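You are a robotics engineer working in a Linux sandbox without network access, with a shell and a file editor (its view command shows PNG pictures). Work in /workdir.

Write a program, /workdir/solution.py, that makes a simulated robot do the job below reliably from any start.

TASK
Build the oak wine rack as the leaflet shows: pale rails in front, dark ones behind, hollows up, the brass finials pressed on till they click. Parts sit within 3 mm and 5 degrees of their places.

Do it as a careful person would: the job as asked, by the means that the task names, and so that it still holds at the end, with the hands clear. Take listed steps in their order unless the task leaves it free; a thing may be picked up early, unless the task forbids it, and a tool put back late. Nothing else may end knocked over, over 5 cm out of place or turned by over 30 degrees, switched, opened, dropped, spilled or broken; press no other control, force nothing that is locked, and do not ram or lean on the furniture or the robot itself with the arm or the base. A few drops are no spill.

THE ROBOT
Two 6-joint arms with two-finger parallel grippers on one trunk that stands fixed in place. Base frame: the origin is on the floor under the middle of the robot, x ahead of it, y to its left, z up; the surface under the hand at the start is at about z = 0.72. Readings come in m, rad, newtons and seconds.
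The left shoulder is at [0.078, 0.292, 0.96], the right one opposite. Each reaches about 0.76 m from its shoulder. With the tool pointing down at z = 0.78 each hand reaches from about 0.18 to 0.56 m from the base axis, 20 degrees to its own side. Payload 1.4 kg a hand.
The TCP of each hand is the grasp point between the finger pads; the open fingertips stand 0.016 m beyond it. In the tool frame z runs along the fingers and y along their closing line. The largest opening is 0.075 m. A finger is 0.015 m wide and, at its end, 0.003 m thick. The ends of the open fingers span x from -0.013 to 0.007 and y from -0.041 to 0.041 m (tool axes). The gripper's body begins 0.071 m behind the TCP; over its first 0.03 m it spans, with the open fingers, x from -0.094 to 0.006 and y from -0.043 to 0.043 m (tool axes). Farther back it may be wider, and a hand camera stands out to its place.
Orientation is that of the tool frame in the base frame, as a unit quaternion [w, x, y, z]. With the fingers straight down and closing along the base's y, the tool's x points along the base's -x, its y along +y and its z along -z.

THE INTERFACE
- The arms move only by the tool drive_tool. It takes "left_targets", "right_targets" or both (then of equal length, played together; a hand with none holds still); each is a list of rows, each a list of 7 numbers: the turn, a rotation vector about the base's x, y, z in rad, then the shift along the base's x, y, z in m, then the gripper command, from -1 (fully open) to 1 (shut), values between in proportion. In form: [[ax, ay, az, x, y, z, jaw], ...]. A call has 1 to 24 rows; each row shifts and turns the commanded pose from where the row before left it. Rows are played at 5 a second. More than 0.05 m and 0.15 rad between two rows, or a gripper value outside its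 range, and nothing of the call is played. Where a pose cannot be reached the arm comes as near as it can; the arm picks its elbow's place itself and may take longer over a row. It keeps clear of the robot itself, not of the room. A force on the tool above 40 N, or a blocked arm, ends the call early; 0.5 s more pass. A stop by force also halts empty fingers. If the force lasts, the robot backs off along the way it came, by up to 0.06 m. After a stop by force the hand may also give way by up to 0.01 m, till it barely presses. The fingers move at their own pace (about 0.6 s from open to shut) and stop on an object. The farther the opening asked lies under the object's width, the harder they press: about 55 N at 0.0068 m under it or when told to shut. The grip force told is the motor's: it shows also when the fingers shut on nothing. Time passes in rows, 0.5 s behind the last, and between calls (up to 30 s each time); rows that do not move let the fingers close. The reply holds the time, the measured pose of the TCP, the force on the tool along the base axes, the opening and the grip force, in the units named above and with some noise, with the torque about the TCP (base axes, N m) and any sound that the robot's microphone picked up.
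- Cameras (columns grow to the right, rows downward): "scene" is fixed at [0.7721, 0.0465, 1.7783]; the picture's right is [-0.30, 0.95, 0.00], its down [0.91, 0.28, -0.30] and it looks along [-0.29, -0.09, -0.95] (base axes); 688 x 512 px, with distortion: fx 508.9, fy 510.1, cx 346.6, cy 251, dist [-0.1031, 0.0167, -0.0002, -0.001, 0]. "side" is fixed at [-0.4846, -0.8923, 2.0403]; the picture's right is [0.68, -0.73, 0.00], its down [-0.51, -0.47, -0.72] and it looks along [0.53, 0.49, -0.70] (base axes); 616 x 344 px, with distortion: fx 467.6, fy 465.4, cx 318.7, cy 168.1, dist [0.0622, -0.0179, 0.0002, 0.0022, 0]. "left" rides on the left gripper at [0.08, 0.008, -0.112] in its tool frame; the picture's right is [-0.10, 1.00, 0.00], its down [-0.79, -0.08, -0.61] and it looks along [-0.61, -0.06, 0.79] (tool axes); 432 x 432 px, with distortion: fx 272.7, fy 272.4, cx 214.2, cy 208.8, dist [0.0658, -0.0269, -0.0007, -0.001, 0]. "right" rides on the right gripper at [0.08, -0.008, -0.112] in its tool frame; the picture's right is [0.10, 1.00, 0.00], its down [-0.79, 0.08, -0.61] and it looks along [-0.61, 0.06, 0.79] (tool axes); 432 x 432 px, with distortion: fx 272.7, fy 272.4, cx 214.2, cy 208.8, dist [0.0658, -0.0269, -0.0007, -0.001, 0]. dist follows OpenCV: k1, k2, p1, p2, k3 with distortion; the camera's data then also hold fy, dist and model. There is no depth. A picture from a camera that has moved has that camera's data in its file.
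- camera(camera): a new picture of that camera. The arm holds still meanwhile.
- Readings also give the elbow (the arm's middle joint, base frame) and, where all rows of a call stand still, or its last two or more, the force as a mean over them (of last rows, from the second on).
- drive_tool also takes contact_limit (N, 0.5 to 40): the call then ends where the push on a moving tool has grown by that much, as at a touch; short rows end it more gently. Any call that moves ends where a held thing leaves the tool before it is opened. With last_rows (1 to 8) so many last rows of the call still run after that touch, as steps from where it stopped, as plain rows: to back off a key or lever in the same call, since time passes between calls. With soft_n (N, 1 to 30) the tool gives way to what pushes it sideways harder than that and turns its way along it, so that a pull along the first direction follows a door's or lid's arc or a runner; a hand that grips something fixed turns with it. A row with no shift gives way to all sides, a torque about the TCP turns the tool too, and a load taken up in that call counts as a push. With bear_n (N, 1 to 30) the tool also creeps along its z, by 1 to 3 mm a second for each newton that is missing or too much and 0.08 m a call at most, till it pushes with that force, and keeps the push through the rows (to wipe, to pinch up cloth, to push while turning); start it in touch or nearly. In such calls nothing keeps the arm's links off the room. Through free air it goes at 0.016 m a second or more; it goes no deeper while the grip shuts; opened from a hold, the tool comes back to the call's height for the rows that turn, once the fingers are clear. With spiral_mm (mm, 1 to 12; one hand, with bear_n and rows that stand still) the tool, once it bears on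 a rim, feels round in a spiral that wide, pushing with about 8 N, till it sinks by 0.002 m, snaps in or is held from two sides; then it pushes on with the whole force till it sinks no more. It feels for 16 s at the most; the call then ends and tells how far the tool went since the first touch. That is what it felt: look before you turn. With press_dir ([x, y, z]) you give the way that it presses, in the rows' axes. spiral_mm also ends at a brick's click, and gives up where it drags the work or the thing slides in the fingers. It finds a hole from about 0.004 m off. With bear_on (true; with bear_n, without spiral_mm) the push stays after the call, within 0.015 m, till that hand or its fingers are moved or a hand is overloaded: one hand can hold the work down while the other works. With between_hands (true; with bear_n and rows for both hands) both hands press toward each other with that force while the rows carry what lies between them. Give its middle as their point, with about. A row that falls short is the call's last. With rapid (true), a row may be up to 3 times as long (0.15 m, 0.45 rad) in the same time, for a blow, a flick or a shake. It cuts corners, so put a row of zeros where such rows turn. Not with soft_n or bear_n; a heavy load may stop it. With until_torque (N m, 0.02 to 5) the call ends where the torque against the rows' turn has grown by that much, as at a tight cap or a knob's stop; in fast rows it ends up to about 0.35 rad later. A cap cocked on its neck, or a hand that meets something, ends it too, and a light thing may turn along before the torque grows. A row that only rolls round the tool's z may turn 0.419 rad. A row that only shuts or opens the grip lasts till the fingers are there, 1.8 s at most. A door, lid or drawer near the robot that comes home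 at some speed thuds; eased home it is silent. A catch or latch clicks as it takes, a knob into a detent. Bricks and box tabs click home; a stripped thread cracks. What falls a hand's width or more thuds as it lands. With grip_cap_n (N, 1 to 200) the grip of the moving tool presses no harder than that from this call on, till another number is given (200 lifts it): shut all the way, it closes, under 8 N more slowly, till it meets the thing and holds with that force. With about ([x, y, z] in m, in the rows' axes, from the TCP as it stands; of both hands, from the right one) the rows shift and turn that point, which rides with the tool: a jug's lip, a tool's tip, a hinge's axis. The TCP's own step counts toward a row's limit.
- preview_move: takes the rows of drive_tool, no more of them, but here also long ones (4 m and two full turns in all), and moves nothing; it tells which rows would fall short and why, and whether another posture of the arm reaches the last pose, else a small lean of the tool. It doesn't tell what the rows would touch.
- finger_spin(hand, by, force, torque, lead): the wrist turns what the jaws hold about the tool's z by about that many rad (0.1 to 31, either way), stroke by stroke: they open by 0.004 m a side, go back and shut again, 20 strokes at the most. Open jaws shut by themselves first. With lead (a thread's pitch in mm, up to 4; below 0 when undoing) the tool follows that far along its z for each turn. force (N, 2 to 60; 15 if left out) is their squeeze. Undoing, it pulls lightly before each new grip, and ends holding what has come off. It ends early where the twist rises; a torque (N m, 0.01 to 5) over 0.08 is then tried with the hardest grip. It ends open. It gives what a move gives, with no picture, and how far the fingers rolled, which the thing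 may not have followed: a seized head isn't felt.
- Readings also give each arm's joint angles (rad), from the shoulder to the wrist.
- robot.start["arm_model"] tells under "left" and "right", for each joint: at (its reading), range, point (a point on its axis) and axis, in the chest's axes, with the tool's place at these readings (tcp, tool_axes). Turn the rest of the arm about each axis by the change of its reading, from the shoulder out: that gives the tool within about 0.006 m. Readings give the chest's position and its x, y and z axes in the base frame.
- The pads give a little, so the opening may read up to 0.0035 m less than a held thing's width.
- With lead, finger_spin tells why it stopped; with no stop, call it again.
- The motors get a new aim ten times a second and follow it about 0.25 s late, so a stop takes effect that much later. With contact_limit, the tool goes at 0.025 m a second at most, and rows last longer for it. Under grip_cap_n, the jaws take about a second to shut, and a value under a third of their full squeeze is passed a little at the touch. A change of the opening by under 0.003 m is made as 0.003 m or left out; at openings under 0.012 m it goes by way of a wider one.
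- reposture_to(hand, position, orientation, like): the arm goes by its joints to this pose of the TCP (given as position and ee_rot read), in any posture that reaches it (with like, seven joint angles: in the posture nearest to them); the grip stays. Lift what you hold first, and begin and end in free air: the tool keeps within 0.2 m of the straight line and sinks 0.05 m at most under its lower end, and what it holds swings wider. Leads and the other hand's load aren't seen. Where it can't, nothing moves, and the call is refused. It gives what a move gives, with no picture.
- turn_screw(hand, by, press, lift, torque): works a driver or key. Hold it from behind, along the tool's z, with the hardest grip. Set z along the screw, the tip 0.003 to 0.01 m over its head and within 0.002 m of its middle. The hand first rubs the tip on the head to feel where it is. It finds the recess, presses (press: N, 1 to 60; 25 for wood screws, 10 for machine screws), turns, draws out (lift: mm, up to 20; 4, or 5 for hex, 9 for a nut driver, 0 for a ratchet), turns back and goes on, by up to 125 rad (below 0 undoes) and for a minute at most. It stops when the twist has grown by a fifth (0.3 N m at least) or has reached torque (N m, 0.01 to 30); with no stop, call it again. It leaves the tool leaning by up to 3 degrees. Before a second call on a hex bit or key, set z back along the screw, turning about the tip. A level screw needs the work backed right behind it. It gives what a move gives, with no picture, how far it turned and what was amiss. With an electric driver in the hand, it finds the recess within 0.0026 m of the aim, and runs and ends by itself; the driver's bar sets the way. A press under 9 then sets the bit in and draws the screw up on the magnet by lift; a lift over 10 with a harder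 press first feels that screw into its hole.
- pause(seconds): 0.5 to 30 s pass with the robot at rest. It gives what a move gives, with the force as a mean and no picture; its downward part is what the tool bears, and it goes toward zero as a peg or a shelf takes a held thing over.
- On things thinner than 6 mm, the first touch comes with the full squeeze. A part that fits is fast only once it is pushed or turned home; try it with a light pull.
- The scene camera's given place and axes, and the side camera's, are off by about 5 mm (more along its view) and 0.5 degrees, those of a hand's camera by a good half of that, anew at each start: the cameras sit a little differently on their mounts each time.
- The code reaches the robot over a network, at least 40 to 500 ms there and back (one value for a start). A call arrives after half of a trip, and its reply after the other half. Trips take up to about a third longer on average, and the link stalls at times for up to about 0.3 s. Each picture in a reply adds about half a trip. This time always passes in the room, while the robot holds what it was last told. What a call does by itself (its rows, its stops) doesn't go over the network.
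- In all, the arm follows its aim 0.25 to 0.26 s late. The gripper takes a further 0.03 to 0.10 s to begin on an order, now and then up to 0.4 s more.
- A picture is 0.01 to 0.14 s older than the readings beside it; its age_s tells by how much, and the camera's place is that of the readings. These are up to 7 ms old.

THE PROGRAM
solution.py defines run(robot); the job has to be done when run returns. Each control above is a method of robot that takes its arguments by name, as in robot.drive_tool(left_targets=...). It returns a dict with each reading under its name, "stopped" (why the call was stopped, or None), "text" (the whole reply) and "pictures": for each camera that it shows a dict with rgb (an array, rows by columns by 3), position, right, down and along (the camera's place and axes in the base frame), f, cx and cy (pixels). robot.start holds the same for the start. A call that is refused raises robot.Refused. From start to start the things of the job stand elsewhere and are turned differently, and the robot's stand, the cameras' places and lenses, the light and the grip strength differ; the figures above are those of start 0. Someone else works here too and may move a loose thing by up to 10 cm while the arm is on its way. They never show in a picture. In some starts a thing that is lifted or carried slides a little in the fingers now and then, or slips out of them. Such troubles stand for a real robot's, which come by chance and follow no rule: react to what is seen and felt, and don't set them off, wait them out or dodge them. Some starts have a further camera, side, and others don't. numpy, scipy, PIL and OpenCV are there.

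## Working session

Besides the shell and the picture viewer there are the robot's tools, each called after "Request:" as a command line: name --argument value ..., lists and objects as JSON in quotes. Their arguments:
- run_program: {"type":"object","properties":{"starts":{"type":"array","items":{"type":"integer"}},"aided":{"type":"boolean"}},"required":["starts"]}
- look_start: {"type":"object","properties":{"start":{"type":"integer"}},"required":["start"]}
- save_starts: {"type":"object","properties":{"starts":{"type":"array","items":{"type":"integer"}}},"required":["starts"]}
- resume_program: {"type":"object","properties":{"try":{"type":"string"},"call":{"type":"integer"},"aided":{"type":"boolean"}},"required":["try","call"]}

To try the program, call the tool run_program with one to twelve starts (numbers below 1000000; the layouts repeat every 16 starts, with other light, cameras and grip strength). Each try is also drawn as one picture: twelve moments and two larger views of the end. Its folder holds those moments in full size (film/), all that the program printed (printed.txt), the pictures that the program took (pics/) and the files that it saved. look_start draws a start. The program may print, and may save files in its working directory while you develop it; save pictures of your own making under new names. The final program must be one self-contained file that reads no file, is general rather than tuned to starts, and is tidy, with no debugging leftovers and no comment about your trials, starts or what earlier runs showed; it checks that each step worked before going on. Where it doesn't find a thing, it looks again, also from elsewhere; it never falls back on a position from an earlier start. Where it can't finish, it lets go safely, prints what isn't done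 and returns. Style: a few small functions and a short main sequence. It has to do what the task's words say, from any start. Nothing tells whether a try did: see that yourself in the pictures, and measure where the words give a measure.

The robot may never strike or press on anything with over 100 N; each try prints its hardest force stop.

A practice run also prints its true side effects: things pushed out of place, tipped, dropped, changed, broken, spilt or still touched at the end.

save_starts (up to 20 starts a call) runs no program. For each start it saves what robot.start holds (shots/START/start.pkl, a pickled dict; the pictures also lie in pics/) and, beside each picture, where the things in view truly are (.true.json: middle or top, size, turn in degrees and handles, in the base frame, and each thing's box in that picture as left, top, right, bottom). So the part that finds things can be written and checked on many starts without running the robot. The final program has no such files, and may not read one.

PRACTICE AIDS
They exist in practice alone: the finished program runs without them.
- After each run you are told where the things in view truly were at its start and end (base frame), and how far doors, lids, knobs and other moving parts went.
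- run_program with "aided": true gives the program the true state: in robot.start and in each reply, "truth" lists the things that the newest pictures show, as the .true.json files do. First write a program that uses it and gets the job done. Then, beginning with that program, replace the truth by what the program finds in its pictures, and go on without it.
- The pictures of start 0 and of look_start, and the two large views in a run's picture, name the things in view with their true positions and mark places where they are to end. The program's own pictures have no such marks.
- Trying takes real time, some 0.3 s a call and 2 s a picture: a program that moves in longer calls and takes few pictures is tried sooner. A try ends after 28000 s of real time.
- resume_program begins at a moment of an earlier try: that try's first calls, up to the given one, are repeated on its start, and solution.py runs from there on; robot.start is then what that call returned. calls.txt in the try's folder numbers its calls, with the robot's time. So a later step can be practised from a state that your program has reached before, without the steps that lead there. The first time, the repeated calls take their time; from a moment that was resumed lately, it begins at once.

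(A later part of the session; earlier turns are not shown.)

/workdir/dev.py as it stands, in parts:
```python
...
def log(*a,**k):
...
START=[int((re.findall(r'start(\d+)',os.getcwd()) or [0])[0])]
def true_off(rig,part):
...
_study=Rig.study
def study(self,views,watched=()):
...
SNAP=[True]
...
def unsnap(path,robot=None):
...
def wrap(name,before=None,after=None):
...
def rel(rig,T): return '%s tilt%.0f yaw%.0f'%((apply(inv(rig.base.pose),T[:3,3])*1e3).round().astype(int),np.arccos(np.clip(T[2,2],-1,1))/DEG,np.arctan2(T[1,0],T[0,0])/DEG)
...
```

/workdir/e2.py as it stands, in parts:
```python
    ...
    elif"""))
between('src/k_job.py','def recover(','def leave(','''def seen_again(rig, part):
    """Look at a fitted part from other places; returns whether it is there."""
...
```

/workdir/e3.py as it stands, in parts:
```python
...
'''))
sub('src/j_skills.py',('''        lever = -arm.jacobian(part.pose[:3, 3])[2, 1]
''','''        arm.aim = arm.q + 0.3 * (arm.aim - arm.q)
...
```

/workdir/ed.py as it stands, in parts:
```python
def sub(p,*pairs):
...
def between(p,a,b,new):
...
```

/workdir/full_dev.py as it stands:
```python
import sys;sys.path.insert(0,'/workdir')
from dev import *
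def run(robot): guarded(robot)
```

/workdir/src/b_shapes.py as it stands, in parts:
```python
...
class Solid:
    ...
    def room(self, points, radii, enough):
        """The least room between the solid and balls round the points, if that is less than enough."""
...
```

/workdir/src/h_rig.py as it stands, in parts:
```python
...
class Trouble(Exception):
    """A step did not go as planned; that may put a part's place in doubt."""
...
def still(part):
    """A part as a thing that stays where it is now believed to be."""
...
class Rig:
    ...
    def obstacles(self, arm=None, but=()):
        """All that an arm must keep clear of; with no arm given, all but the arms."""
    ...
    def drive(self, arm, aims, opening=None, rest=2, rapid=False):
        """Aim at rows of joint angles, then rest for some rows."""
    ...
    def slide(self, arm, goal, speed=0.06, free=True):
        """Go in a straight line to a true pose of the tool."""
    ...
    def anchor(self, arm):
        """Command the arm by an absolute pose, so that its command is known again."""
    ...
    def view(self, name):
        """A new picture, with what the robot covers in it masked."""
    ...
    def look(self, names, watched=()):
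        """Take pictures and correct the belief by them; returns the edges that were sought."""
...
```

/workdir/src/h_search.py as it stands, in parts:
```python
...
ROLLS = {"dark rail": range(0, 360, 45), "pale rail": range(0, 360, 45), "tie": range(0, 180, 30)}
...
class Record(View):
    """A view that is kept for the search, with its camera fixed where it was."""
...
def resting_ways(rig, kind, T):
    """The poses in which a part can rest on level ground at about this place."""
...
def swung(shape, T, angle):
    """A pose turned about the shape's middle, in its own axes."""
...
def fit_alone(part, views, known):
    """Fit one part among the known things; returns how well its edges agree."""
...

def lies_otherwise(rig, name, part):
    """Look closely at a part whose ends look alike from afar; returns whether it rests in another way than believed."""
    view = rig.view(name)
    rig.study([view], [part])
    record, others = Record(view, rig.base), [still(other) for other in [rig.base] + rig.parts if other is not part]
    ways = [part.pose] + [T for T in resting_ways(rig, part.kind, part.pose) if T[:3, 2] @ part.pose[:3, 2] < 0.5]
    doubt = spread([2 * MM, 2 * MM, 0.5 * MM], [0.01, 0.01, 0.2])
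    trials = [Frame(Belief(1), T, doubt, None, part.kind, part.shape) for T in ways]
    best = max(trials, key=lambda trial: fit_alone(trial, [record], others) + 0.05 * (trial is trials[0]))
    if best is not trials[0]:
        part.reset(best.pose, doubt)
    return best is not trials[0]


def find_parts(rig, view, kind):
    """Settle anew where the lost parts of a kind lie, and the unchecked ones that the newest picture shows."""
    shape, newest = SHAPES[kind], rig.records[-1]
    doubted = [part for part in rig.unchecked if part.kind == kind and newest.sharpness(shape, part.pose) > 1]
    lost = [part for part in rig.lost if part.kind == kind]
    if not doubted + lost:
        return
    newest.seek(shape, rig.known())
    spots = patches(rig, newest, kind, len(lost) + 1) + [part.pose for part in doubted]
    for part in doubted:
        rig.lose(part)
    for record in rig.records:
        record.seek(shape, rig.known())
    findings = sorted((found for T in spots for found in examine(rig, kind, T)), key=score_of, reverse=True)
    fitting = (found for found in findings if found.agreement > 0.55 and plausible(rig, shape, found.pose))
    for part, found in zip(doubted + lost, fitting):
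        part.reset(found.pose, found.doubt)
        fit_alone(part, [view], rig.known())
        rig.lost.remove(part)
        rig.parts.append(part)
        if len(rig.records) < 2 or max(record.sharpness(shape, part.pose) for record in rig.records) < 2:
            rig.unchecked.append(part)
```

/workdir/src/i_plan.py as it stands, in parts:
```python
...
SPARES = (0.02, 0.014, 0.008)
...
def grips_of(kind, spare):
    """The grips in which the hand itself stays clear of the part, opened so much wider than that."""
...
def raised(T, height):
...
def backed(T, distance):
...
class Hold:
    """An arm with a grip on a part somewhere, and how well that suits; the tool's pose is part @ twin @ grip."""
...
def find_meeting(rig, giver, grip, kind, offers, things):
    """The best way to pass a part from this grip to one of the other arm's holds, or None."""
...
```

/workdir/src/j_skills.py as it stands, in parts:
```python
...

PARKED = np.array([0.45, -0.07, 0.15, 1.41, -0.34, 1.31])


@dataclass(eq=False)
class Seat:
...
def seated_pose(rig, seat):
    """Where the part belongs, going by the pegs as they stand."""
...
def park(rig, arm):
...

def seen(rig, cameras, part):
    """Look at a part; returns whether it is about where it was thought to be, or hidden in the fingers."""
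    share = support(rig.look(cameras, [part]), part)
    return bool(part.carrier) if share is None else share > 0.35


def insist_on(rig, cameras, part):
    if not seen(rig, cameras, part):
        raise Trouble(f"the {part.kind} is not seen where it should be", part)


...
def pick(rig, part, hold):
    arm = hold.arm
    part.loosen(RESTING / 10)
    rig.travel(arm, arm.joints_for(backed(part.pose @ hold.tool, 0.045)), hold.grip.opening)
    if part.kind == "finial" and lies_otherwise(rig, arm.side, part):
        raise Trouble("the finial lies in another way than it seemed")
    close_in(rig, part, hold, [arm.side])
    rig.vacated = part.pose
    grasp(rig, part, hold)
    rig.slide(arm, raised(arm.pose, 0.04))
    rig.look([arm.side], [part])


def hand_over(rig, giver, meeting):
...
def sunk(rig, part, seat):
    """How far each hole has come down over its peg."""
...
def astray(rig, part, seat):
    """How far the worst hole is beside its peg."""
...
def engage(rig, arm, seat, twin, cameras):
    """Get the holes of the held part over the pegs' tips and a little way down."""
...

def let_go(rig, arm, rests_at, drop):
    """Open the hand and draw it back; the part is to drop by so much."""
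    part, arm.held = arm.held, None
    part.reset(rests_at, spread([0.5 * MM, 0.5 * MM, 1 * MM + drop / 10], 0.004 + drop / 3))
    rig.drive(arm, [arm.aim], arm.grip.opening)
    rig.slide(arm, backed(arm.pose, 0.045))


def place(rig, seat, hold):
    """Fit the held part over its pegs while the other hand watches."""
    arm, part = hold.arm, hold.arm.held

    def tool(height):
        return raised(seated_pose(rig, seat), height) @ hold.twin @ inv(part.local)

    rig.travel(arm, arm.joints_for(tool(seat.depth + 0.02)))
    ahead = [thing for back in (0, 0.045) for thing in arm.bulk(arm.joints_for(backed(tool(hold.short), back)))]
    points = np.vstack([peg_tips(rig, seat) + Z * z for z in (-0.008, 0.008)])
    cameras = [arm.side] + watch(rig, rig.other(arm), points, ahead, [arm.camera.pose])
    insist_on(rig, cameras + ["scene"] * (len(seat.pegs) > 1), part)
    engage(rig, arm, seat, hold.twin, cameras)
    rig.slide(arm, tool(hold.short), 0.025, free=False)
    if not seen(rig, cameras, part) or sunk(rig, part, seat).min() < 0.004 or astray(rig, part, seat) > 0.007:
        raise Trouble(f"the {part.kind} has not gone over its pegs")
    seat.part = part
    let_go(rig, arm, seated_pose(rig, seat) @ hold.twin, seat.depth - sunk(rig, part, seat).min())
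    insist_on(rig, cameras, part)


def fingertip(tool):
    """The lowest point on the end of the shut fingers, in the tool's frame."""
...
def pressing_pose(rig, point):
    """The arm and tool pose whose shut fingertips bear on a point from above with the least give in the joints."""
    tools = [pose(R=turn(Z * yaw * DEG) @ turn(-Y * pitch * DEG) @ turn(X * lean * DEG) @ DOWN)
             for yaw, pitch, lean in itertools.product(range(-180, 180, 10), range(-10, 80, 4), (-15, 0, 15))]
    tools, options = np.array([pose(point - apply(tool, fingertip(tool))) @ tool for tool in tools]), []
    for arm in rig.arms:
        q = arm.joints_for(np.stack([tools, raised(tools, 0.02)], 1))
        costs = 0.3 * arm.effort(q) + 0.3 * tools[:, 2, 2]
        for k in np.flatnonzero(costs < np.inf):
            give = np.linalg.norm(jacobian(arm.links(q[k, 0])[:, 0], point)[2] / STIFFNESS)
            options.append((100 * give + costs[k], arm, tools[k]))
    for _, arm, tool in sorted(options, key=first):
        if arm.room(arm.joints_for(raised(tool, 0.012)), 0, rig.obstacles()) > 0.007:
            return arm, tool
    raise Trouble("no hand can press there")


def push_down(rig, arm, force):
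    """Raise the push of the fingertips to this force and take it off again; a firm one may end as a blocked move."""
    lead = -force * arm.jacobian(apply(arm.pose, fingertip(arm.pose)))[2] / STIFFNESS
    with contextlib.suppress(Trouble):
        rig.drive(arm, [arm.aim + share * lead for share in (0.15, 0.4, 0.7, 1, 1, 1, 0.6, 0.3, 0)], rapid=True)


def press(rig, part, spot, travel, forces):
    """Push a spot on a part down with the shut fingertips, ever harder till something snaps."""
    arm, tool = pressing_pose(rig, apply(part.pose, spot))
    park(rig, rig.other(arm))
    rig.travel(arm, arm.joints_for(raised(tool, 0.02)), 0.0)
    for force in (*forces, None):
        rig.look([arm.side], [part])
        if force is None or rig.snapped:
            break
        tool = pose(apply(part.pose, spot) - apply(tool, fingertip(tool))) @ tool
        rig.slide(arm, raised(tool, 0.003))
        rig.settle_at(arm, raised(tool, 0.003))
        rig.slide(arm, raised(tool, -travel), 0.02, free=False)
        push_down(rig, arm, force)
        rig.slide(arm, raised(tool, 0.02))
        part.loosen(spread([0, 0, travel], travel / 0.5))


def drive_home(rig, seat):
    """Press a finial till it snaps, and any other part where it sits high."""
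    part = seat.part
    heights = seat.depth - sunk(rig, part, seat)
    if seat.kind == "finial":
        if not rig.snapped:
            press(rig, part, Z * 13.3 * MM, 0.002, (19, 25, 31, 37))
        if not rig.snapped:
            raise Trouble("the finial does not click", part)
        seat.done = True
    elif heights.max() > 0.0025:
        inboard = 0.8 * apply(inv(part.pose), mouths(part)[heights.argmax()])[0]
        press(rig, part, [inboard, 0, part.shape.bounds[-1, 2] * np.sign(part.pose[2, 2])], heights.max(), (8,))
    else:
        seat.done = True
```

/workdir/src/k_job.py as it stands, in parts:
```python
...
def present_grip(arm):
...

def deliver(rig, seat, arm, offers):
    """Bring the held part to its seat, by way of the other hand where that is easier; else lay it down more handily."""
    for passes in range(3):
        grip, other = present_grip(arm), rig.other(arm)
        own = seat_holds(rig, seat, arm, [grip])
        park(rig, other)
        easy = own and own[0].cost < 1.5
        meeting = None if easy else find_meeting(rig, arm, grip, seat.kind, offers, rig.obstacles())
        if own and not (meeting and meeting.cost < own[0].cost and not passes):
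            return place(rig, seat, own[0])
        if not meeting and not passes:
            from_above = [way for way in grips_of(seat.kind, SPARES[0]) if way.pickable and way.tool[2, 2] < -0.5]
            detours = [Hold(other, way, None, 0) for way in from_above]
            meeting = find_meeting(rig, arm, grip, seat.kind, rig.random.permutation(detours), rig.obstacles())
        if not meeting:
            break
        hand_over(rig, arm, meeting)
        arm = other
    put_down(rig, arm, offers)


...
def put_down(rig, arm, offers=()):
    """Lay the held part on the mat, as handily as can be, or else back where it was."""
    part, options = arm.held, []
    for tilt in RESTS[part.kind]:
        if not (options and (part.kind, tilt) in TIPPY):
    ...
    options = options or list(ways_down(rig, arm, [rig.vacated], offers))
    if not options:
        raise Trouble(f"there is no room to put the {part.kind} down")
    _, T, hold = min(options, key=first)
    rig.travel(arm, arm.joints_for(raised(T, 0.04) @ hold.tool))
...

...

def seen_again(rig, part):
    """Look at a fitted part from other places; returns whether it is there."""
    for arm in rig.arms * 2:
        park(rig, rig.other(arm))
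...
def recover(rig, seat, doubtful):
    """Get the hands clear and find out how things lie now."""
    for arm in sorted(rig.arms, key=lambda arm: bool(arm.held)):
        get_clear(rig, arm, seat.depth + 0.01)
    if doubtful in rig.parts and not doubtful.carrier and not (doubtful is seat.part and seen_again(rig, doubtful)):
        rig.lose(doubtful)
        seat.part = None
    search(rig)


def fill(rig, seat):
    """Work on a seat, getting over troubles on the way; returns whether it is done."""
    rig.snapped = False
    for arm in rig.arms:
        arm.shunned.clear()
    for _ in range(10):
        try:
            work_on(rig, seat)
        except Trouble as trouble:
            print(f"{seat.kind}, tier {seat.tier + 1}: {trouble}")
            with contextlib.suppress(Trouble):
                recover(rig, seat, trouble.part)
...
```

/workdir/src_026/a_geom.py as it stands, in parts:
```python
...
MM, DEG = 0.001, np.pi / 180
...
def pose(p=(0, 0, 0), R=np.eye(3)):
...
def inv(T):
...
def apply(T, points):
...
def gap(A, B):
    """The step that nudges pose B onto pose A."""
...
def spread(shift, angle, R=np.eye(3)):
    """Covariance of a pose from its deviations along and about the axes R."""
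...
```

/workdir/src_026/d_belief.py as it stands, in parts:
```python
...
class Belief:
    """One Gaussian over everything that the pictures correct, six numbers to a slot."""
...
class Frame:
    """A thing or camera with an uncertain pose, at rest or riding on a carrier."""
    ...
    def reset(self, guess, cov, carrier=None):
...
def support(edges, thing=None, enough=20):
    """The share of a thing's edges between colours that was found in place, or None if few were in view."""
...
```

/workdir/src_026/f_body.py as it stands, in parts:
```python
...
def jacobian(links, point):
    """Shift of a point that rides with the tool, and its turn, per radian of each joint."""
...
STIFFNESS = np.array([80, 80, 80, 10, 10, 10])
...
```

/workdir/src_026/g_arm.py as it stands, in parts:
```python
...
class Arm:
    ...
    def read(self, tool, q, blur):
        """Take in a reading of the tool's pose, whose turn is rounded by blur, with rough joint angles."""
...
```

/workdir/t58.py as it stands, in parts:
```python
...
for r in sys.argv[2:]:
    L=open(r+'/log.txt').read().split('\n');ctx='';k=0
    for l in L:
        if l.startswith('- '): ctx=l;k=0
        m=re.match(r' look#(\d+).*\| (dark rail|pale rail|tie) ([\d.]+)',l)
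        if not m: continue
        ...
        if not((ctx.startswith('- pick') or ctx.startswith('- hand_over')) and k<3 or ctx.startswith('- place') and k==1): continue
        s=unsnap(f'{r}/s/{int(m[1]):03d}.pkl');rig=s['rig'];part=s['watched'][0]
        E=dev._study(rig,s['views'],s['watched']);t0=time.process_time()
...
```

```bash
cd /workdir; cp -r src src_027; cat > e5.py <<'E'
from ed import *
between('src/h_search.py','def lies_otherwise','def find_parts','''def look_alikes(rig, part):
    """Other poses in which a part would show much the same edges, and by how much one must fit better to count."""
    if part.kind in ROLLS:
        shifted = [part.pose @ pose(X * 0.01 * k) for k in range(-10, 11) if k]
        return shifted + [swung(part.shape, part.pose, X * roll * DEG) for roll in (90, 180, 270)], 0.14
    ways = resting_ways(rig, part.kind, part.pose) if part.kind == "finial" and not part.carrier else []
    return [T for T in ways if T[:3, 2] @ part.pose[:3, 2] < 0.5], 0.05


def adopt_rival(rig, views, part):
    """Take the look-alike pose of a part that close views favour, if there is one; returns whether there is."""
    rivals, lead = look_alikes(rig, part)
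    records = [Record(view, rig.base) for view in views]
    others = [still(other) for other in [rig.base] + rig.parts if other is not part]
    doubt = spread([2 * MM, 2 * MM, 0.5 * MM], [0.01, 0.01, 0.2])
    trials = [Frame(Belief(1), T, doubt, None, part.kind, part.shape) for T in [part.pose] + rivals]
    best = max(trials, key=lambda trial: fit_alone(trial, records, others) + lead * (trial is trials[0]))
    if best is trials[0]:
        return False
    part.reset(part.local @ inv(part.pose) @ best.pose, doubt, part.carrier)
    return True


''')
sub('src/j_skills.py',
('''def seen(rig, cameras, part):
    """Look at a part; returns whether it is about where it was thought to be, or hidden in the fingers."""
    share = support(rig.look(cameras, [part]), part)
    return bool(part.carrier) if share is None else share > 0.35


def insist_on(rig, cameras, part):
    if not seen(rig, cameras, part):
''','''def seen(rig, cameras, part, closely=False):
    """Look at a part; returns whether it is about where it was thought to be, or hidden in the fingers."""
    views = [rig.view(name) for name in cameras]
    share = support(rig.study(views, [part]), part)
    if closely and adopt_rival(rig, views, part):
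        raise Trouble(f"the {part.kind} does not lie as it seemed to")
    return bool(part.carrier) if share is None else share > 0.35


def insist_on(rig, cameras, part, closely=False):
    if not seen(rig, cameras, part, closely):
'''),
('''        insist_on(rig, cameras, part)
        if not part.carrier and np.linalg.norm(gap(part.pose, planned)[:3]) > 0.006:
            raise Trouble(f"the {part.kind} has been moved")''','''        insist_on(rig, cameras, part, closely=back > 0)
        if not part.carrier and np.linalg.norm(gap(part.pose, planned)[:3]) > 0.006:
            raise Trouble(f"the {part.kind} has been moved", part)'''),
('''    if part.kind == "finial" and lies_otherwise(rig, arm.side, part):
        raise Trouble("the finial lies in another way than it seemed")
''',''),
('''    insist_on(rig, cameras + ["scene"] * (len(seat.pegs) > 1), part)''','''    insist_on(rig, cameras + ["scene"] * (len(seat.pegs) > 1), part, closely=True)'''))
E
python3 e5.py; cat ed.py; cat > t59.py <<'E'
"""adopt_rival on all recorded first looks"""
import dev,glob
from dev import *
dev.log=lambda *a,**k:None
dev.dump=lambda *a:None
SNAP[0]=False
_fa=lib.fit_alone;S=[]
def fa(*a): S.append(_fa(*a));return S[-1]
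lib.fit_alone=fa
for r in sys.argv[1:]:
    L=open(r+'/log.txt').read().split('\n');ctx='';k=0;START[0]=int(r.split('start')[1])
    for l in L:
        if l.startswith('- '): ctx=l;k=0
        m=re.match(r' look#(\d+).*\| (dark rail|pale rail|tie) ([\d.]+)',l)
        if not m: continue
        k+=1
        if k>1 or ctx[2:6] not in('pick','hand','plac'): continue
        s=unsnap(f'{r}/s/{int(m[1]):03d}.pkl');rig=s['rig'];part=s['watched'][0]
        dev._study(rig,s['views'],s['watched']);S.clear();rig.robot=type('Q',(),dict(truth=s['truth']));off=true_off(rig,part)
        a=adopt_rival(rig,s['views'],part)
        print('%s #%s %s %s sup %s own %.2f slid %+.2f (%d) rolled %+.2f (%d) %s %s'%(r[5:],m[1],ctx[2:7],m[2].replace(' ','_'),m[3],S[0],max(S[1:21])-S[0],np.argmax(S[1:21])-10,max(S[21:])-S[0],np.argmax(S[21:])+1,off,'ADOPT '+true_off(rig,part) if a else ''),flush=True)
E
export OMP_NUM_THREADS=1 OPENBLAS_NUM_THREADS=1; ls -d runs/02[357]_* | wc -l; R=($(ls -d runs/027_* runs/025_*)); (timeout 570 python3 t59.py ${R[@]:0:7} > /tmp/la1.txt 2>&1 &) ; timeout 570 python3 t59.py ${R[@]:7} > /tmp/la2.txt 2>&1; sleep 3; wc -l /tmp/la?.txt; cat /tmp/la?.txt | awk '{for(i=1;i<=NF;i++){if($i=="slid")s=$(i+1);if($i=="rolled")r=$(i+1)}; if(s+0>0.05||r+0>0.05)print}' | cut -c1-190
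```

```text
def sub(p,*pairs):
    s=open(p).read()
    for a,b in pairs:
        assert s.count(a)==1,(p,a,s.count(a))
        s=s.replace(a,b)
    open(p,'w').write(s)
def between(p,a,b,new):
    s=open(p).read();i=s.index(a);j=s.index(b,i) if b else len(s);open(p,'w').write(s[:i]+new+s[j:])
22
  148 /tmp/la1.txt
  128 /tmp/la2.txt
  276 total
025_start11 #18 pick  dark_rail sup 0.81 own 0.77 slid -0.03 (0) rolled +0.10 (3) est-true [ 0.16 -0.41  0.1 ] tilt 0 
025_start11 #244 pick  tie sup 0.45 own 0.40 slid +0.10 (4) rolled -0.01 (2) est-true [ 7.23 -0.51  1.96] tilt 158 
025_start11 #247 hand_ tie sup 0.59 own 0.58 slid +0.14 (1) rolled +0.00 (2) est-true [ 0.07 17.55 -6.41] tilt 157 ADOPT est-true [ 1.3   0.85 -6.06] tilt 157
025_start27 #11 pick  dark_rail sup 0.79 own 0.70 slid +0.02 (0) rolled +0.06 (2) est-true [-0.12 -0.1  -0.04] tilt 0 
025_start27 #122 pick  pale_rail sup 0.82 own 0.73 slid -0.08 (0) rolled +0.13 (2) est-true [-0.06  0.07  0.07] tilt 90 
025_start27 #125 hand_ pale_rail sup 0.65 own 0.64 slid -0.05 (8) rolled +0.09 (2) est-true [-0.22 -0.7  -0.06] tilt 159 
025_start27 #128 place pale_rail sup 0.64 own 0.64 slid -0.13 (-1) rolled +0.16 (2) est-true [-0.43 -0.45  0.02] tilt 179 ADOPT est-true [-0.28 -0.43 -0.08] tilt 179
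025_start47 #70 hand_ dark_rail sup 0.66 own 0.53 slid +0.08 (9) rolled -0.04 (2) est-true [ 0.92 -1.69  5.62] tilt 17 
025_start62 #135 hand_ dark_rail sup 0.69 own 0.59 slid -0.03 (-9) rolled +0.06 (2) est-true [-1.45  0.43  0.45] tilt 124 
027_start302 #77 pick  dark_rail sup 0.63 own 0.60 slid -0.11 (0) rolled +0.17 (1) est-true [ 0.17  0.18 -0.81] tilt 70 ADOPT est-true [ 0.51  0.42 -0.72] tilt 70
027_start302 #80 hand_ dark_rail sup 0.21 own 0.48 slid -0.08 (-1) rolled +0.20 (3) est-true [-0.62 -0.03 -0.91] tilt 45 ADOPT est-true [-0.87  0.05  0.59] tilt 45
027_start302 #82 hand_ dark_rail sup 0.17 own 0.47 slid -0.13 (9) rolled +0.24 (3) est-true [-1.16 -0.87 -0.78] tilt 49 ADOPT est-true [-1.33 -0.33  0.86] tilt 49
027_start302 #84 hand_ dark_rail sup 0.64 own 0.63 slid -0.08 (-8) rolled +0.27 (3) est-true [ 0.9  -1.03  0.67] tilt 148 ADOPT est-true [-0.1  -1.64  0.64] tilt 148
027_start302 #87 place dark_rail sup 0.62 own 0.59 slid -0.08 (0) rolled +0.28 (3) est-true [-1.24 -0.61  1.38] tilt 91 ADOPT est-true [-0.56 -0.46  0.32] tilt 91
027_start302 #101 place dark_rail sup 0.66 own 0.66 slid -0.13 (1) rolled +0.25 (3) est-true [-0.55 -1.09  1.66] tilt 91 ADOPT est-true [-0.25 -0.14  1.32] tilt 91
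027_start302 #110 place dark_rail sup 0.67 own 0.64 slid -0.12 (0) rolled +0.21 (3) est-true [-0.53 -1.24  1.1 ] tilt 90 ADOPT est-true [-0.25 -0.31  0.8 ] tilt 90
027_start303 #22 pick  pale_rail sup 0.43 own 0.39 slid +0.48 (-4) rolled +0.26 (2)  ADOPT est-true [-0.2  -0.35 -0.07] tilt 0
027_start303 #25 pick  pale_rail sup 0.72 own 0.65 slid +0.25 (-4) rolled +0.16 (2)  ADOPT est-true [ 0.03 -0.3   0.06] tilt 0
027_start303 #28 place pale_rail sup 0.54 own 0.53 slid +0.35 (-3) rolled +0.11 (2)  ADOPT est-true [-0.33 -0.06  0.13] tilt 1
027_start306 #80 hand_ dark_rail sup 0.85 own 0.80 slid +0.08 (0) rolled +0.02 (3) est-true [ 0.77 -1.4  -0.75] tilt 9 
027_start307 #73 hand_ dark_rail sup 0.83 own 0.71 slid -0.02 (-1) rolled +0.06 (3) est-true [-0.19 -0.41  0.64] tilt 17 
```

```bash
cd /workdir; for c in pick hand_ place; do echo $c; cat /tmp/la?.txt | grep " $c " | grep -v " tie " | grep -v ADOPT | awk '{for(i=1;i<=NF;i++){if($i=="rolled")print $(i+1)+0}}' | sort -g | tail -12 | tr '\n' ' '; echo; done; cat runs/025_start27/printed.txt; grep -n "found | pale rail" runs/025_start27/log.txt | cut -c1-200 | tail -5
```

```text
pick
0.02 0.02 0.02 0.02 0.02 0.02 0.03 0.03 0.05 0.06 0.1 0.13 
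hand_
-0.02 0 0 0 0.01 0.01 0.02 0.02 0.02 0.06 0.06 0.09 
place
-0.08 -0.08 -0.08 -0.07 -0.07 -0.06 -0.06 -0.05 -0.05 -0.04 -0.02 -0.01 
post, tier 1: let fall
post, tier 1: let fall
post, tier 1: let fall
post, tier 1: let fall
pale rail, tier 2: stopped in row 6 (left hand): the held thing left the tool; the commanded pose is now the measured one
pale rail, tier 2: let fall
pale rail, tier 2: stopped in row 12 (left hand): the held thing left the tool; the commanded pose is now the measured one
post, tier 2: let fall
post, tier 2: let fall
post, tier 2: let fall
post, tier 2: let fall
post, tier 2: let fall
dark rail, tier 3: let fall
finial, tier 3: stopped in row 7 (left hand): the held thing left the tool; the commanded pose is now the measured one
finial, tier 3: let fall
The rack is built.
411:  found | pale rail | 0.95 [-19 236  12] tilt0 yaw-1 | (L 0.20 [213 126 -27] tilt53 yaw74)
436:  found | pale rail | 0.87? [106 221  12] tilt0 yaw175
440:  found | pale rail | 0.86 [106 221  12] tilt0 yaw175 | (L 0.05 [137 422 -16] tilt48 yaw-30)
465:  found | pale rail | 0.79? [ 71 183  12] tilt90 yaw146
469:  found | pale rail | 0.77 [ 71 182  12] tilt90 yaw146 | (L 0.47 [ 37 179  51] tilt83 yaw106)
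```

```bash
cd /workdir; awk '/== seat 17/{f=1} f' runs/027_start301/log.txt | grep -E "^-|^==|look|heights|HEARD|STOP|LOSE" | cut -c1-200 | sed -n 8,42p; echo; cat runs/02[357]_*/log.txt | grep -A14 "^- press finial" | grep -o "| finial [0-9.]*" | awk '{print $3}' | sort -g | tr '\n' ' '
```

```text
- place r p[10  0 -1] z[-1.  0. -0.] y[-0. -1. -0.] c0.15 s0 call 777
 look#202 ['right', 'left'] [0.86, 0.9] l d[ 0.5  -0.11  1.73 -1.99 -4.73  0.29] r d[-0.   -0.53 -0.67  1.17  1.73 -0.38] | finial 0.95 d[ 0.43 -0.21 -0.36  4.9  -0.05 -0.37] 
 look#203 ['right', 'left'] [0.85, 0.88] l d[ 0.   -0.03  0.09 -0.02 -0.15  0.08] r d[ 0.17 -0.48  0.14  0.34  0.13 -1.69] | finial 0.9 d[ 0.25 -0.4   0.15  0.81  0.97 -1.68] 
 look#204 ['right', 'left'] [0.87, 0.89] l d[-0.02 -0.05  0.06  0.07 -0.04 -0.03] r d[-0.1  -0.02 -0.38 -0.47  0.78 -0.06] | finial 0.89 d[-0.11  0.02 -0.4  -0.    0.95 -0.06] 
 look#205 ['right', 'left'] [0.88, 0.88] l d[-0.04 -0.09 -0.07 -0.01  0.18  0.12] r d[ 0.23 -0.68  0.25 -0.05 -0.66 -1.5 ] | finial 0.79 d[ 0.22 -0.69  0.29 -0.2  -1.03 -1.5 ] 
 look#206 ['right', 'left'] [0.87, 0.89] l d[-0.02 -0.03  0.04 -0.06  0.01 -0.01] r d[-0.   -0.05  0.2   0.09 -0.62  0.08] | finial 0.86 d[-0.02  0.07  1.16  0.09  0.16  0.  ] 
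  heights [1.18] astray 0.1
- press finial (array([0.  , 0.  , 0.01]), 0.002, (19, 25, 31, 37)) call 797
 look#207 ['right'] [0.76] r d[ 0.2  -0.63  0.02  0.68 -0.32 -0.15] | finial 0.68 d[ 0.17 -0.02  0.04  0.69 -0.34 -0.  ] 
   HEARD drive_tool thud call 806 F [0.3, 0.8, 1.5] [-0.1, -0.4, -1.6]
 look#208 ['right'] [0.26] r d[0. 0. 0. 0. 0. 0.] | finial 0.07 d[0. 0. 0. 0. 0. 0.] 
 look#209 ['right'] [0.27] r d[0. 0. 0. 0. 0. 0.] | finial 0.01 d[0. 0. 0. 0. 0. 0.] 
   STOP drive_tool stopped in row 6 (right hand): the arm was blocked (hand on something outside); the commanded pose is now the measured one call 823
 look#210 ['right'] [0.25] r d[0. 0. 0. 0. 0. 0.] | finial 0.1 d[0. 0. 0. 0. 0. 0.] 
   STOP drive_tool stopped in row 6 (right hand): the arm was blocked (hand on something outside); the commanded pose is now the measured one call 830
 look#211 ['right'] [0.53] r d[ 1.   -5.6  -2.63  4.69 17.74 -8.35] | finial 0.57 d[-21.5   -9.21   3.09  -2.81   0.08  -1.68] 
- RECOVER the finial does not click call 833
 look#212 ['left', 'scene'] [0.51, 0.72] l d[-0.05  0.91  0.31  2.14 -0.48  2.25] | finial 0.03 d[-0.07 -0.8   0.08 -0.05  0.16 -0.31] 
 look#213 ['right', 'scene'] [0.62, 0.77] r d[-0.27  0.86  1.4  -1.29 -4.24  3.05] | finial 0.39 d[20.12  1.9   0.    0.48  0.57  0.09] 
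 look#214 ['scene'] [0.77]
== seat 17 finial [1] call 846 clock 1613.1 18:28:42
  heights [4.37] astray 8.2
- press finial (array([0.  , 0.  , 0.01]), 0.002, (19, 25, 31, 37)) call 846
 look#215 ['right'] [0.53] r d[ 0.15  0.32  0.43 -1.63 -2.82  2.36] | finial 0.26 d[-11.96   2.42  -0.03  -1.44  -0.72   0.3 ] 
 look#216 ['right'] [0.54] r d[ 0.38  0.17 -0.1  -0.81 -1.49 -0.11] | finial 0.33 d[-0.65  1.16  1.19  1.29 -0.17 -1.11] 
 look#217 ['right'] [0.52] r d[ 0.04 -0.58  0.19 -0.88 -0.25 -0.5 ] | finial 0.28 d[ 0.33  0.24  0.01 -0.01  0.84  2.12] 
 look#218 ['right'] [0.5] r d[-0.58  1.02  0.27  0.29 -0.4   3.48] | finial 0.26 d[-0.17 -0.06  0.45  2.41 -0.37 -0.78] 
 look#219 ['right'] [0.5] r d[ 0.61 -1.02 -0.02  0.01 -0.23 -2.39] | finial 0.32 d[ 0.01 -0.03 -0.51  4.25  0.27 -1.04] 
- RECOVER the finial does not click call 873
 look#220 ['left', 'scene'] [0.41, 0.74] l d[0. 0. 0. 0. 0. 0.] | finial 0.06 d[0. 0. 0. 0. 0. 0.] 
 look#221 ['right', 'scene'] [0.6, 0.73] r d[-0.89  0.44  1.3  -0.42  0.76 -0.31] | finial 0.16 d[ 5.67 -4.83 -0.12  0.4  -0.39  0.46] 
 look#222 ['left', 'scene'] [0.54, 0.72] l d[ 1.35  1.85  1.98 -0.43 -4.31  4.93] | finial 0.19 d[ 1.96  2.09 -0.37 -1.09 -0.78  1.17] 
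 look#223 ['right', 'scene'] [0.71, 0.77] r d[ 0.19 -0.56  0.29  1.09 -1.26  1.82] | finial 0.45 d[ 6.82 -1.81 -0.12  0.77  0.39  0.69] 
 look#224 ['scene'] [0.76]
== seat 17 finial [1] call 896 clock 1741.5 18:31:33

0.0 0.01 0.01 0.01 0.01 0.06 0.07 0.17 0.26 0.28 0.33 0.53 0.54 0.56 0.57 0.58 0.6 0.62 0.63 0.65 0.66 0.66 0.66 0.68 0.68 0.69 0.69 0.69 0.7 0.7 0.7 0.7 0.7 0.7 0.71 0.71 0.72 0.72 0.72 0.73 0.73 0.73 0.73 0.73 0.74 0.74 0.74 0.74 0.74 0.74 0.75 0.75 0.75 0.76 0.76 0.76 0.76 0.77 0.77 0.77 0.77 0.77 0.77 0.77 0.77 0.78 0.78 0.78 0.78 0.79 0.79 0.79 0.79 0.8 0.8 0.8 0.81 0.81 0.81 0.81 0.82 0.82 0.82 0.82 0.82 0.83 0.84 0.84 0.84 0.84 0.84 0.85 0.85 0.85 0.85 0.86 0.87 0.88 0.88 0.9 0.9 0.9 0.94 0.96 
```

```bash
cd /workdir; cat runs/02[357]_*/log.txt | grep -o "astray [0-9.]*" | awk '{print $2}' | sort -g | tail -12 | tr '\n' ' '; cat > e6.py <<'E'
from ed import *
sub('src/h_search.py',
('''def look_alikes(rig, part):
    """Other poses in which a part would show much the same edges, and by how much one must fit better to count."""
''','''def look_alikes(rig, part):
    """Other poses in which a part would show much the same edges."""
'''),
('''for roll in (90, 180, 270)], 0.14''','''for roll in (90, 180, 270)]'''),
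('''< 0.5], 0.05''','''< 0.5]'''),
('''    """Take the look-alike pose of a part that close views favour, if there is one; returns whether there is."""
    rivals, lead = look_alikes(rig, part)
''','''    """Take the look-alike pose of a part that close views clearly favour, if any; returns whether there is one."""
    rivals, lead = look_alikes(rig, part), (0.05 if part.kind == "finial" else 0.13) / np.sqrt(len(views))
    if not rivals:
        return False
'''))
between('src/j_skills.py','def let_go','def place','''def push_down(rig, arm, point, force):
    """Raise the hand's push at a point to this force and take it off again; a firm one may end as a blocked move."""
    lead = -force * arm.jacobian(point)[2] / STIFFNESS
    with contextlib.suppress(Trouble):
        rig.drive(arm, [arm.aim + share * lead for share in (0.15, 0.4, 0.7, 1, 1, 1, 0.6, 0.3, 0)], rapid=True)


def let_go(rig, arm, rests_at, drop, forces=()):
    """Push the held part with each force till it snaps, open the hand and draw it back; it is to drop by so much."""
    part, arm.held = arm.held, None
    part.reset(rests_at, spread([0.5 * MM, 0.5 * MM, 1 * MM + drop / 10], 0.004 + drop / 3))
    for force in forces:
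        if not rig.snapped:
            push_down(rig, arm, rests_at[:3, 3], force)
    rig.drive(arm, [arm.aim], arm.grip.opening)
    rig.slide(arm, backed(arm.pose, 0.045))


''')
s=open('src/j_skills.py').read();i=s.rindex('def push_down');j=s.index('def press(');open('src/j_skills.py','w').write(s[:i]+s[j:])
sub('src/j_skills.py',
('''PARKED = np.array([0.45, -0.07, 0.15, 1.41, -0.34, 1.31])
''','''PARKED = np.array([0.45, -0.07, 0.15, 1.41, -0.34, 1.31])
CLICKING = (19, 25, 31)
'''),
('''    engage(rig, arm, seat, hold.twin, cameras)
    rig.slide(arm, tool(hold.short), 0.025, free=False)
    if not seen(rig, cameras, part) or sunk(rig, part, seat).min() < 0.004 or astray(rig, part, seat) > 0.007:
        raise Trouble(f"the {part.kind} has not gone over its pegs")
    seat.part = part
    let_go(rig, arm, seated_pose(rig, seat) @ hold.twin, seat.depth - sunk(rig, part, seat).min())
''','''    rig.snapped = False
    engage(rig, arm, seat, hold.twin, cameras)
    rig.slide(arm, tool(hold.short), 0.025, free=False)
    on_pegs = seen(rig, cameras, part) and sunk(rig, part, seat).min() > 0.004 and astray(rig, part, seat) < 0.007
    if not (on_pegs or rig.snapped):
        raise Trouble(f"the {part.kind} has not gone over its pegs")
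    seat.part, drop = part, seat.depth - sunk(rig, part, seat).min()
    let_go(rig, arm, seated_pose(rig, seat) @ hold.twin, drop, CLICKING * (part.kind == "finial"))
'''),
('''        rig.look([arm.side], [part])
        if force is None or rig.snapped:''','''        insist_on(rig, [arm.side], part)
        if force is None or rig.snapped:'''),
('''        push_down(rig, arm, force)
''','''        push_down(rig, arm, apply(arm.pose, fingertip(arm.pose)), force)
'''),
('''    """Press a finial till it snaps, and any other part where it sits high."""
    part = seat.part
    heights = seat.depth - sunk(rig, part, seat)
''','''    """Press a finial that has not snapped yet, and any other part where it sits high."""
    part = seat.part
    heights = seat.depth - sunk(rig, part, seat)
    if astray(rig, part, seat) > 0.004:
        raise Trouble(f"the {part.kind} is beside its pegs", part)
'''),
('(19, 25, 31, 37))','(*CLICKING, 37))'))
sub('src/k_job.py',
('''def deliver(rig''','''def meeting_from_above(rig, arm):
    """A way to pass the held part to any grip of the other hand that comes from above, or None."""
    kind, other = arm.held.kind, rig.other(arm)
    takes = [Hold(other, grip, None, 0) for grip in grips_of(kind, SPARES[0]) if grip.pickable and grip.tool[2, 2] < -0.5]
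    return find_meeting(rig, arm, present_grip(arm), kind, rig.random.permutation(takes), rig.obstacles())


def deliver(rig'''),
('''            from_above = [way for way in grips_of(seat.kind, SPARES[0]) if way.pickable and way.tool[2, 2] < -0.5]
            detours = [Hold(other, way, None, 0) for way in from_above]
            meeting = find_meeting(rig, arm, grip, seat.kind, rig.random.permutation(detours), rig.obstacles())
''','''            meeting = meeting_from_above(rig, arm)
'''),
('''    """Lay the held part on the mat, as handily as can be, or else back where it was."""''',
 '''    """Lay the held part on the mat as handily as can be, or back where it was; else pass it to the other hand."""'''),
('''        raise Trouble(f"there is no room to put the {part.kind} down")
''','''        if meeting := meeting_from_above(rig, arm):
            hand_over(rig, arm, meeting)
        raise Trouble(f"the {arm.side} hand cannot put the {part.kind} down")
'''),
('''def seen_again(rig, part):
    """Look at a fitted part from other places; returns whether it is there."""
''','''def seen_again(rig, seat):
    """Look at a fitted part from other places; returns whether it is in its seat."""
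    part = seat.part
'''),
('''            return True
        arm.shunned.append(arm.q)
    return False


def get_clear(rig, arm, rise):
    """Lift a held part off what it touches, or open an empty hand and draw it back."""
    arm.shunned.append(arm.q)
    arm.mishaps += 1
    if arm.room(arm.q, arm.opening, rig.obstacles(None if arm.held else arm), arm.held) < 0.01:
        with contextlib.suppress(Trouble):
            if not arm.held and arm.opening > 0.008:
                rig.drive(arm, [arm.aim], max(arm.opening, 0.044))
            rig.slide(arm, raised(arm.pose, rise) if arm.held else backed(arm.pose, 0.04), free=False)
    rig.anchor(arm)
''','''            return astray(rig, part, seat) < 0.004
        arm.shunned.append(arm.q)
    return False


def empty_first(rig):
    return sorted(rig.arms, key=lambda arm: bool(arm.held))


def get_clear(rig, rise):
    """Open an empty hand that touches something and draw it back; lift a held part off what it touches."""
    for arm in empty_first(rig):
        arm.shunned.append(arm.q)
        arm.mishaps += 1
        if arm.room(arm.q, arm.opening, rig.obstacles(None if arm.held else arm), arm.held) < 0.01:
            with contextlib.suppress(Trouble):
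                if not arm.held and arm.opening > 0.008:
                    rig.drive(arm, [arm.aim], max(arm.opening, 0.044))
                rig.slide(arm, raised(arm.pose, rise) if arm.held else backed(arm.pose, 0.04), free=False)
        rig.anchor(arm)
'''),
('''    for arm in sorted(rig.arms, key=lambda arm: bool(arm.held)):
        get_clear(rig, arm, seat.depth + 0.01)
    if doubtful in rig.parts and not doubtful.carrier and not (doubtful is seat.part and seen_again(rig, doubtful)):''',
'''    get_clear(rig, seat.depth + 0.01)
    if doubtful in rig.parts and not doubtful.carrier and not (doubtful is seat.part and seen_again(rig, seat)):'''),
('''    rig.snapped = False
    for arm in rig.arms:''','''    for arm in rig.arms:'''),
('''    for arm in sorted(rig.arms, key=lambda arm: bool(arm.held)):
        for _ in range(3):
            try:
                if arm.held:
                    put_down(rig, arm)
                park(rig, arm)
                break
            except Trouble:
                get_clear(rig, arm, 0.05)
''','''    for arm in empty_first(rig) * 4:
        try:
            if arm.held:
                put_down(rig, arm)
            park(rig, arm)
        except Trouble:
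            get_clear(rig, 0.05)
'''))
E
python3 e6.py && python3 build.py; cat build.py; grep -n "snapped" src/*.py
```

```text
1.0 1.0 1.0 1.0 1.1 1.2 1.3 1.3 8.2 8.5 8.8 8.8 import glob
parts=[open(f).read().strip('\n') for f in sorted(glob.glob('/workdir/src/*.py'))]
open('/workdir/solution.py','w').write('\n\n\n'.join(parts)+'\n')
src/h_rig.py:107:        self.reply, self.snapped, self.vacated = robot.start, False, None
src/h_rig.py:138:        self.snapped |= "snap" in str(reply.get("heard"))
src/j_skills.py:216:        if not rig.snapped:
src/j_skills.py:234:    rig.snapped = False
src/j_skills.py:238:    if not (on_pegs or rig.snapped):
src/j_skills.py:274:        if force is None or rig.snapped:
src/j_skills.py:286:    """Press a finial that has not snapped yet, and any other part where it sits high."""
src/j_skills.py:292:        if not rig.snapped:
src/j_skills.py:294:        if not rig.snapped:
```

```bash
cd /workdir; awk 'length>120{print FILENAME": "FNR}' src/*.py; python3 - <<'E'
from ed import *
sub('/workdir/src/k_job.py',('''    takes = [Hold(other, grip, None, 0) for grip in grips_of(kind, SPARES[0]) if grip.pickable and grip.tool[2, 2] < -0.5]
    return find_meeting(rig, arm, present_grip(arm), kind, rig.random.permutation(takes), rig.obstacles())
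''','''    grips = [grip for grip in grips_of(kind, SPARES[0]) if grip.pickable and grip.tool[2, 2] < -0.5]
    takes = rig.random.permutation([Hold(other, grip, None, 0) for grip in grips])
    return find_meeting(rig, arm, present_grip(arm), kind, takes, rig.obstacles())
'''))
E
awk 'length>120{print FILENAME": "FNR}' src/*.py; python3 -m pyflakes --version 2>&1 | head -1; python3 -c "import dev; print('ok')"; cat >> dev.py <<'E'
wrap('push_down',lambda rig,arm,p,f:log('  push',f,'q',arm.q,'tool z',arm.pose[:3,2],'lead',-f*arm.jacobian(p)[2]/STIFFNESS),lambda r,rig,arm,p,f:log('  pushed',rig.snapped,'w %.1f'%(arm.opening*1e3),'tcp-p',(arm.pose[:3,3]-p)*1e3))
wrap('adopt_rival',None,lambda r,rig,v,part:r and log('  ADOPT',rel(rig,part.pose),true_off(rig,part)))
E
cp full_dev.py solution.py
```

```text
src/k_job.py: 165
python3.13: No module named pyflakes
ok
```

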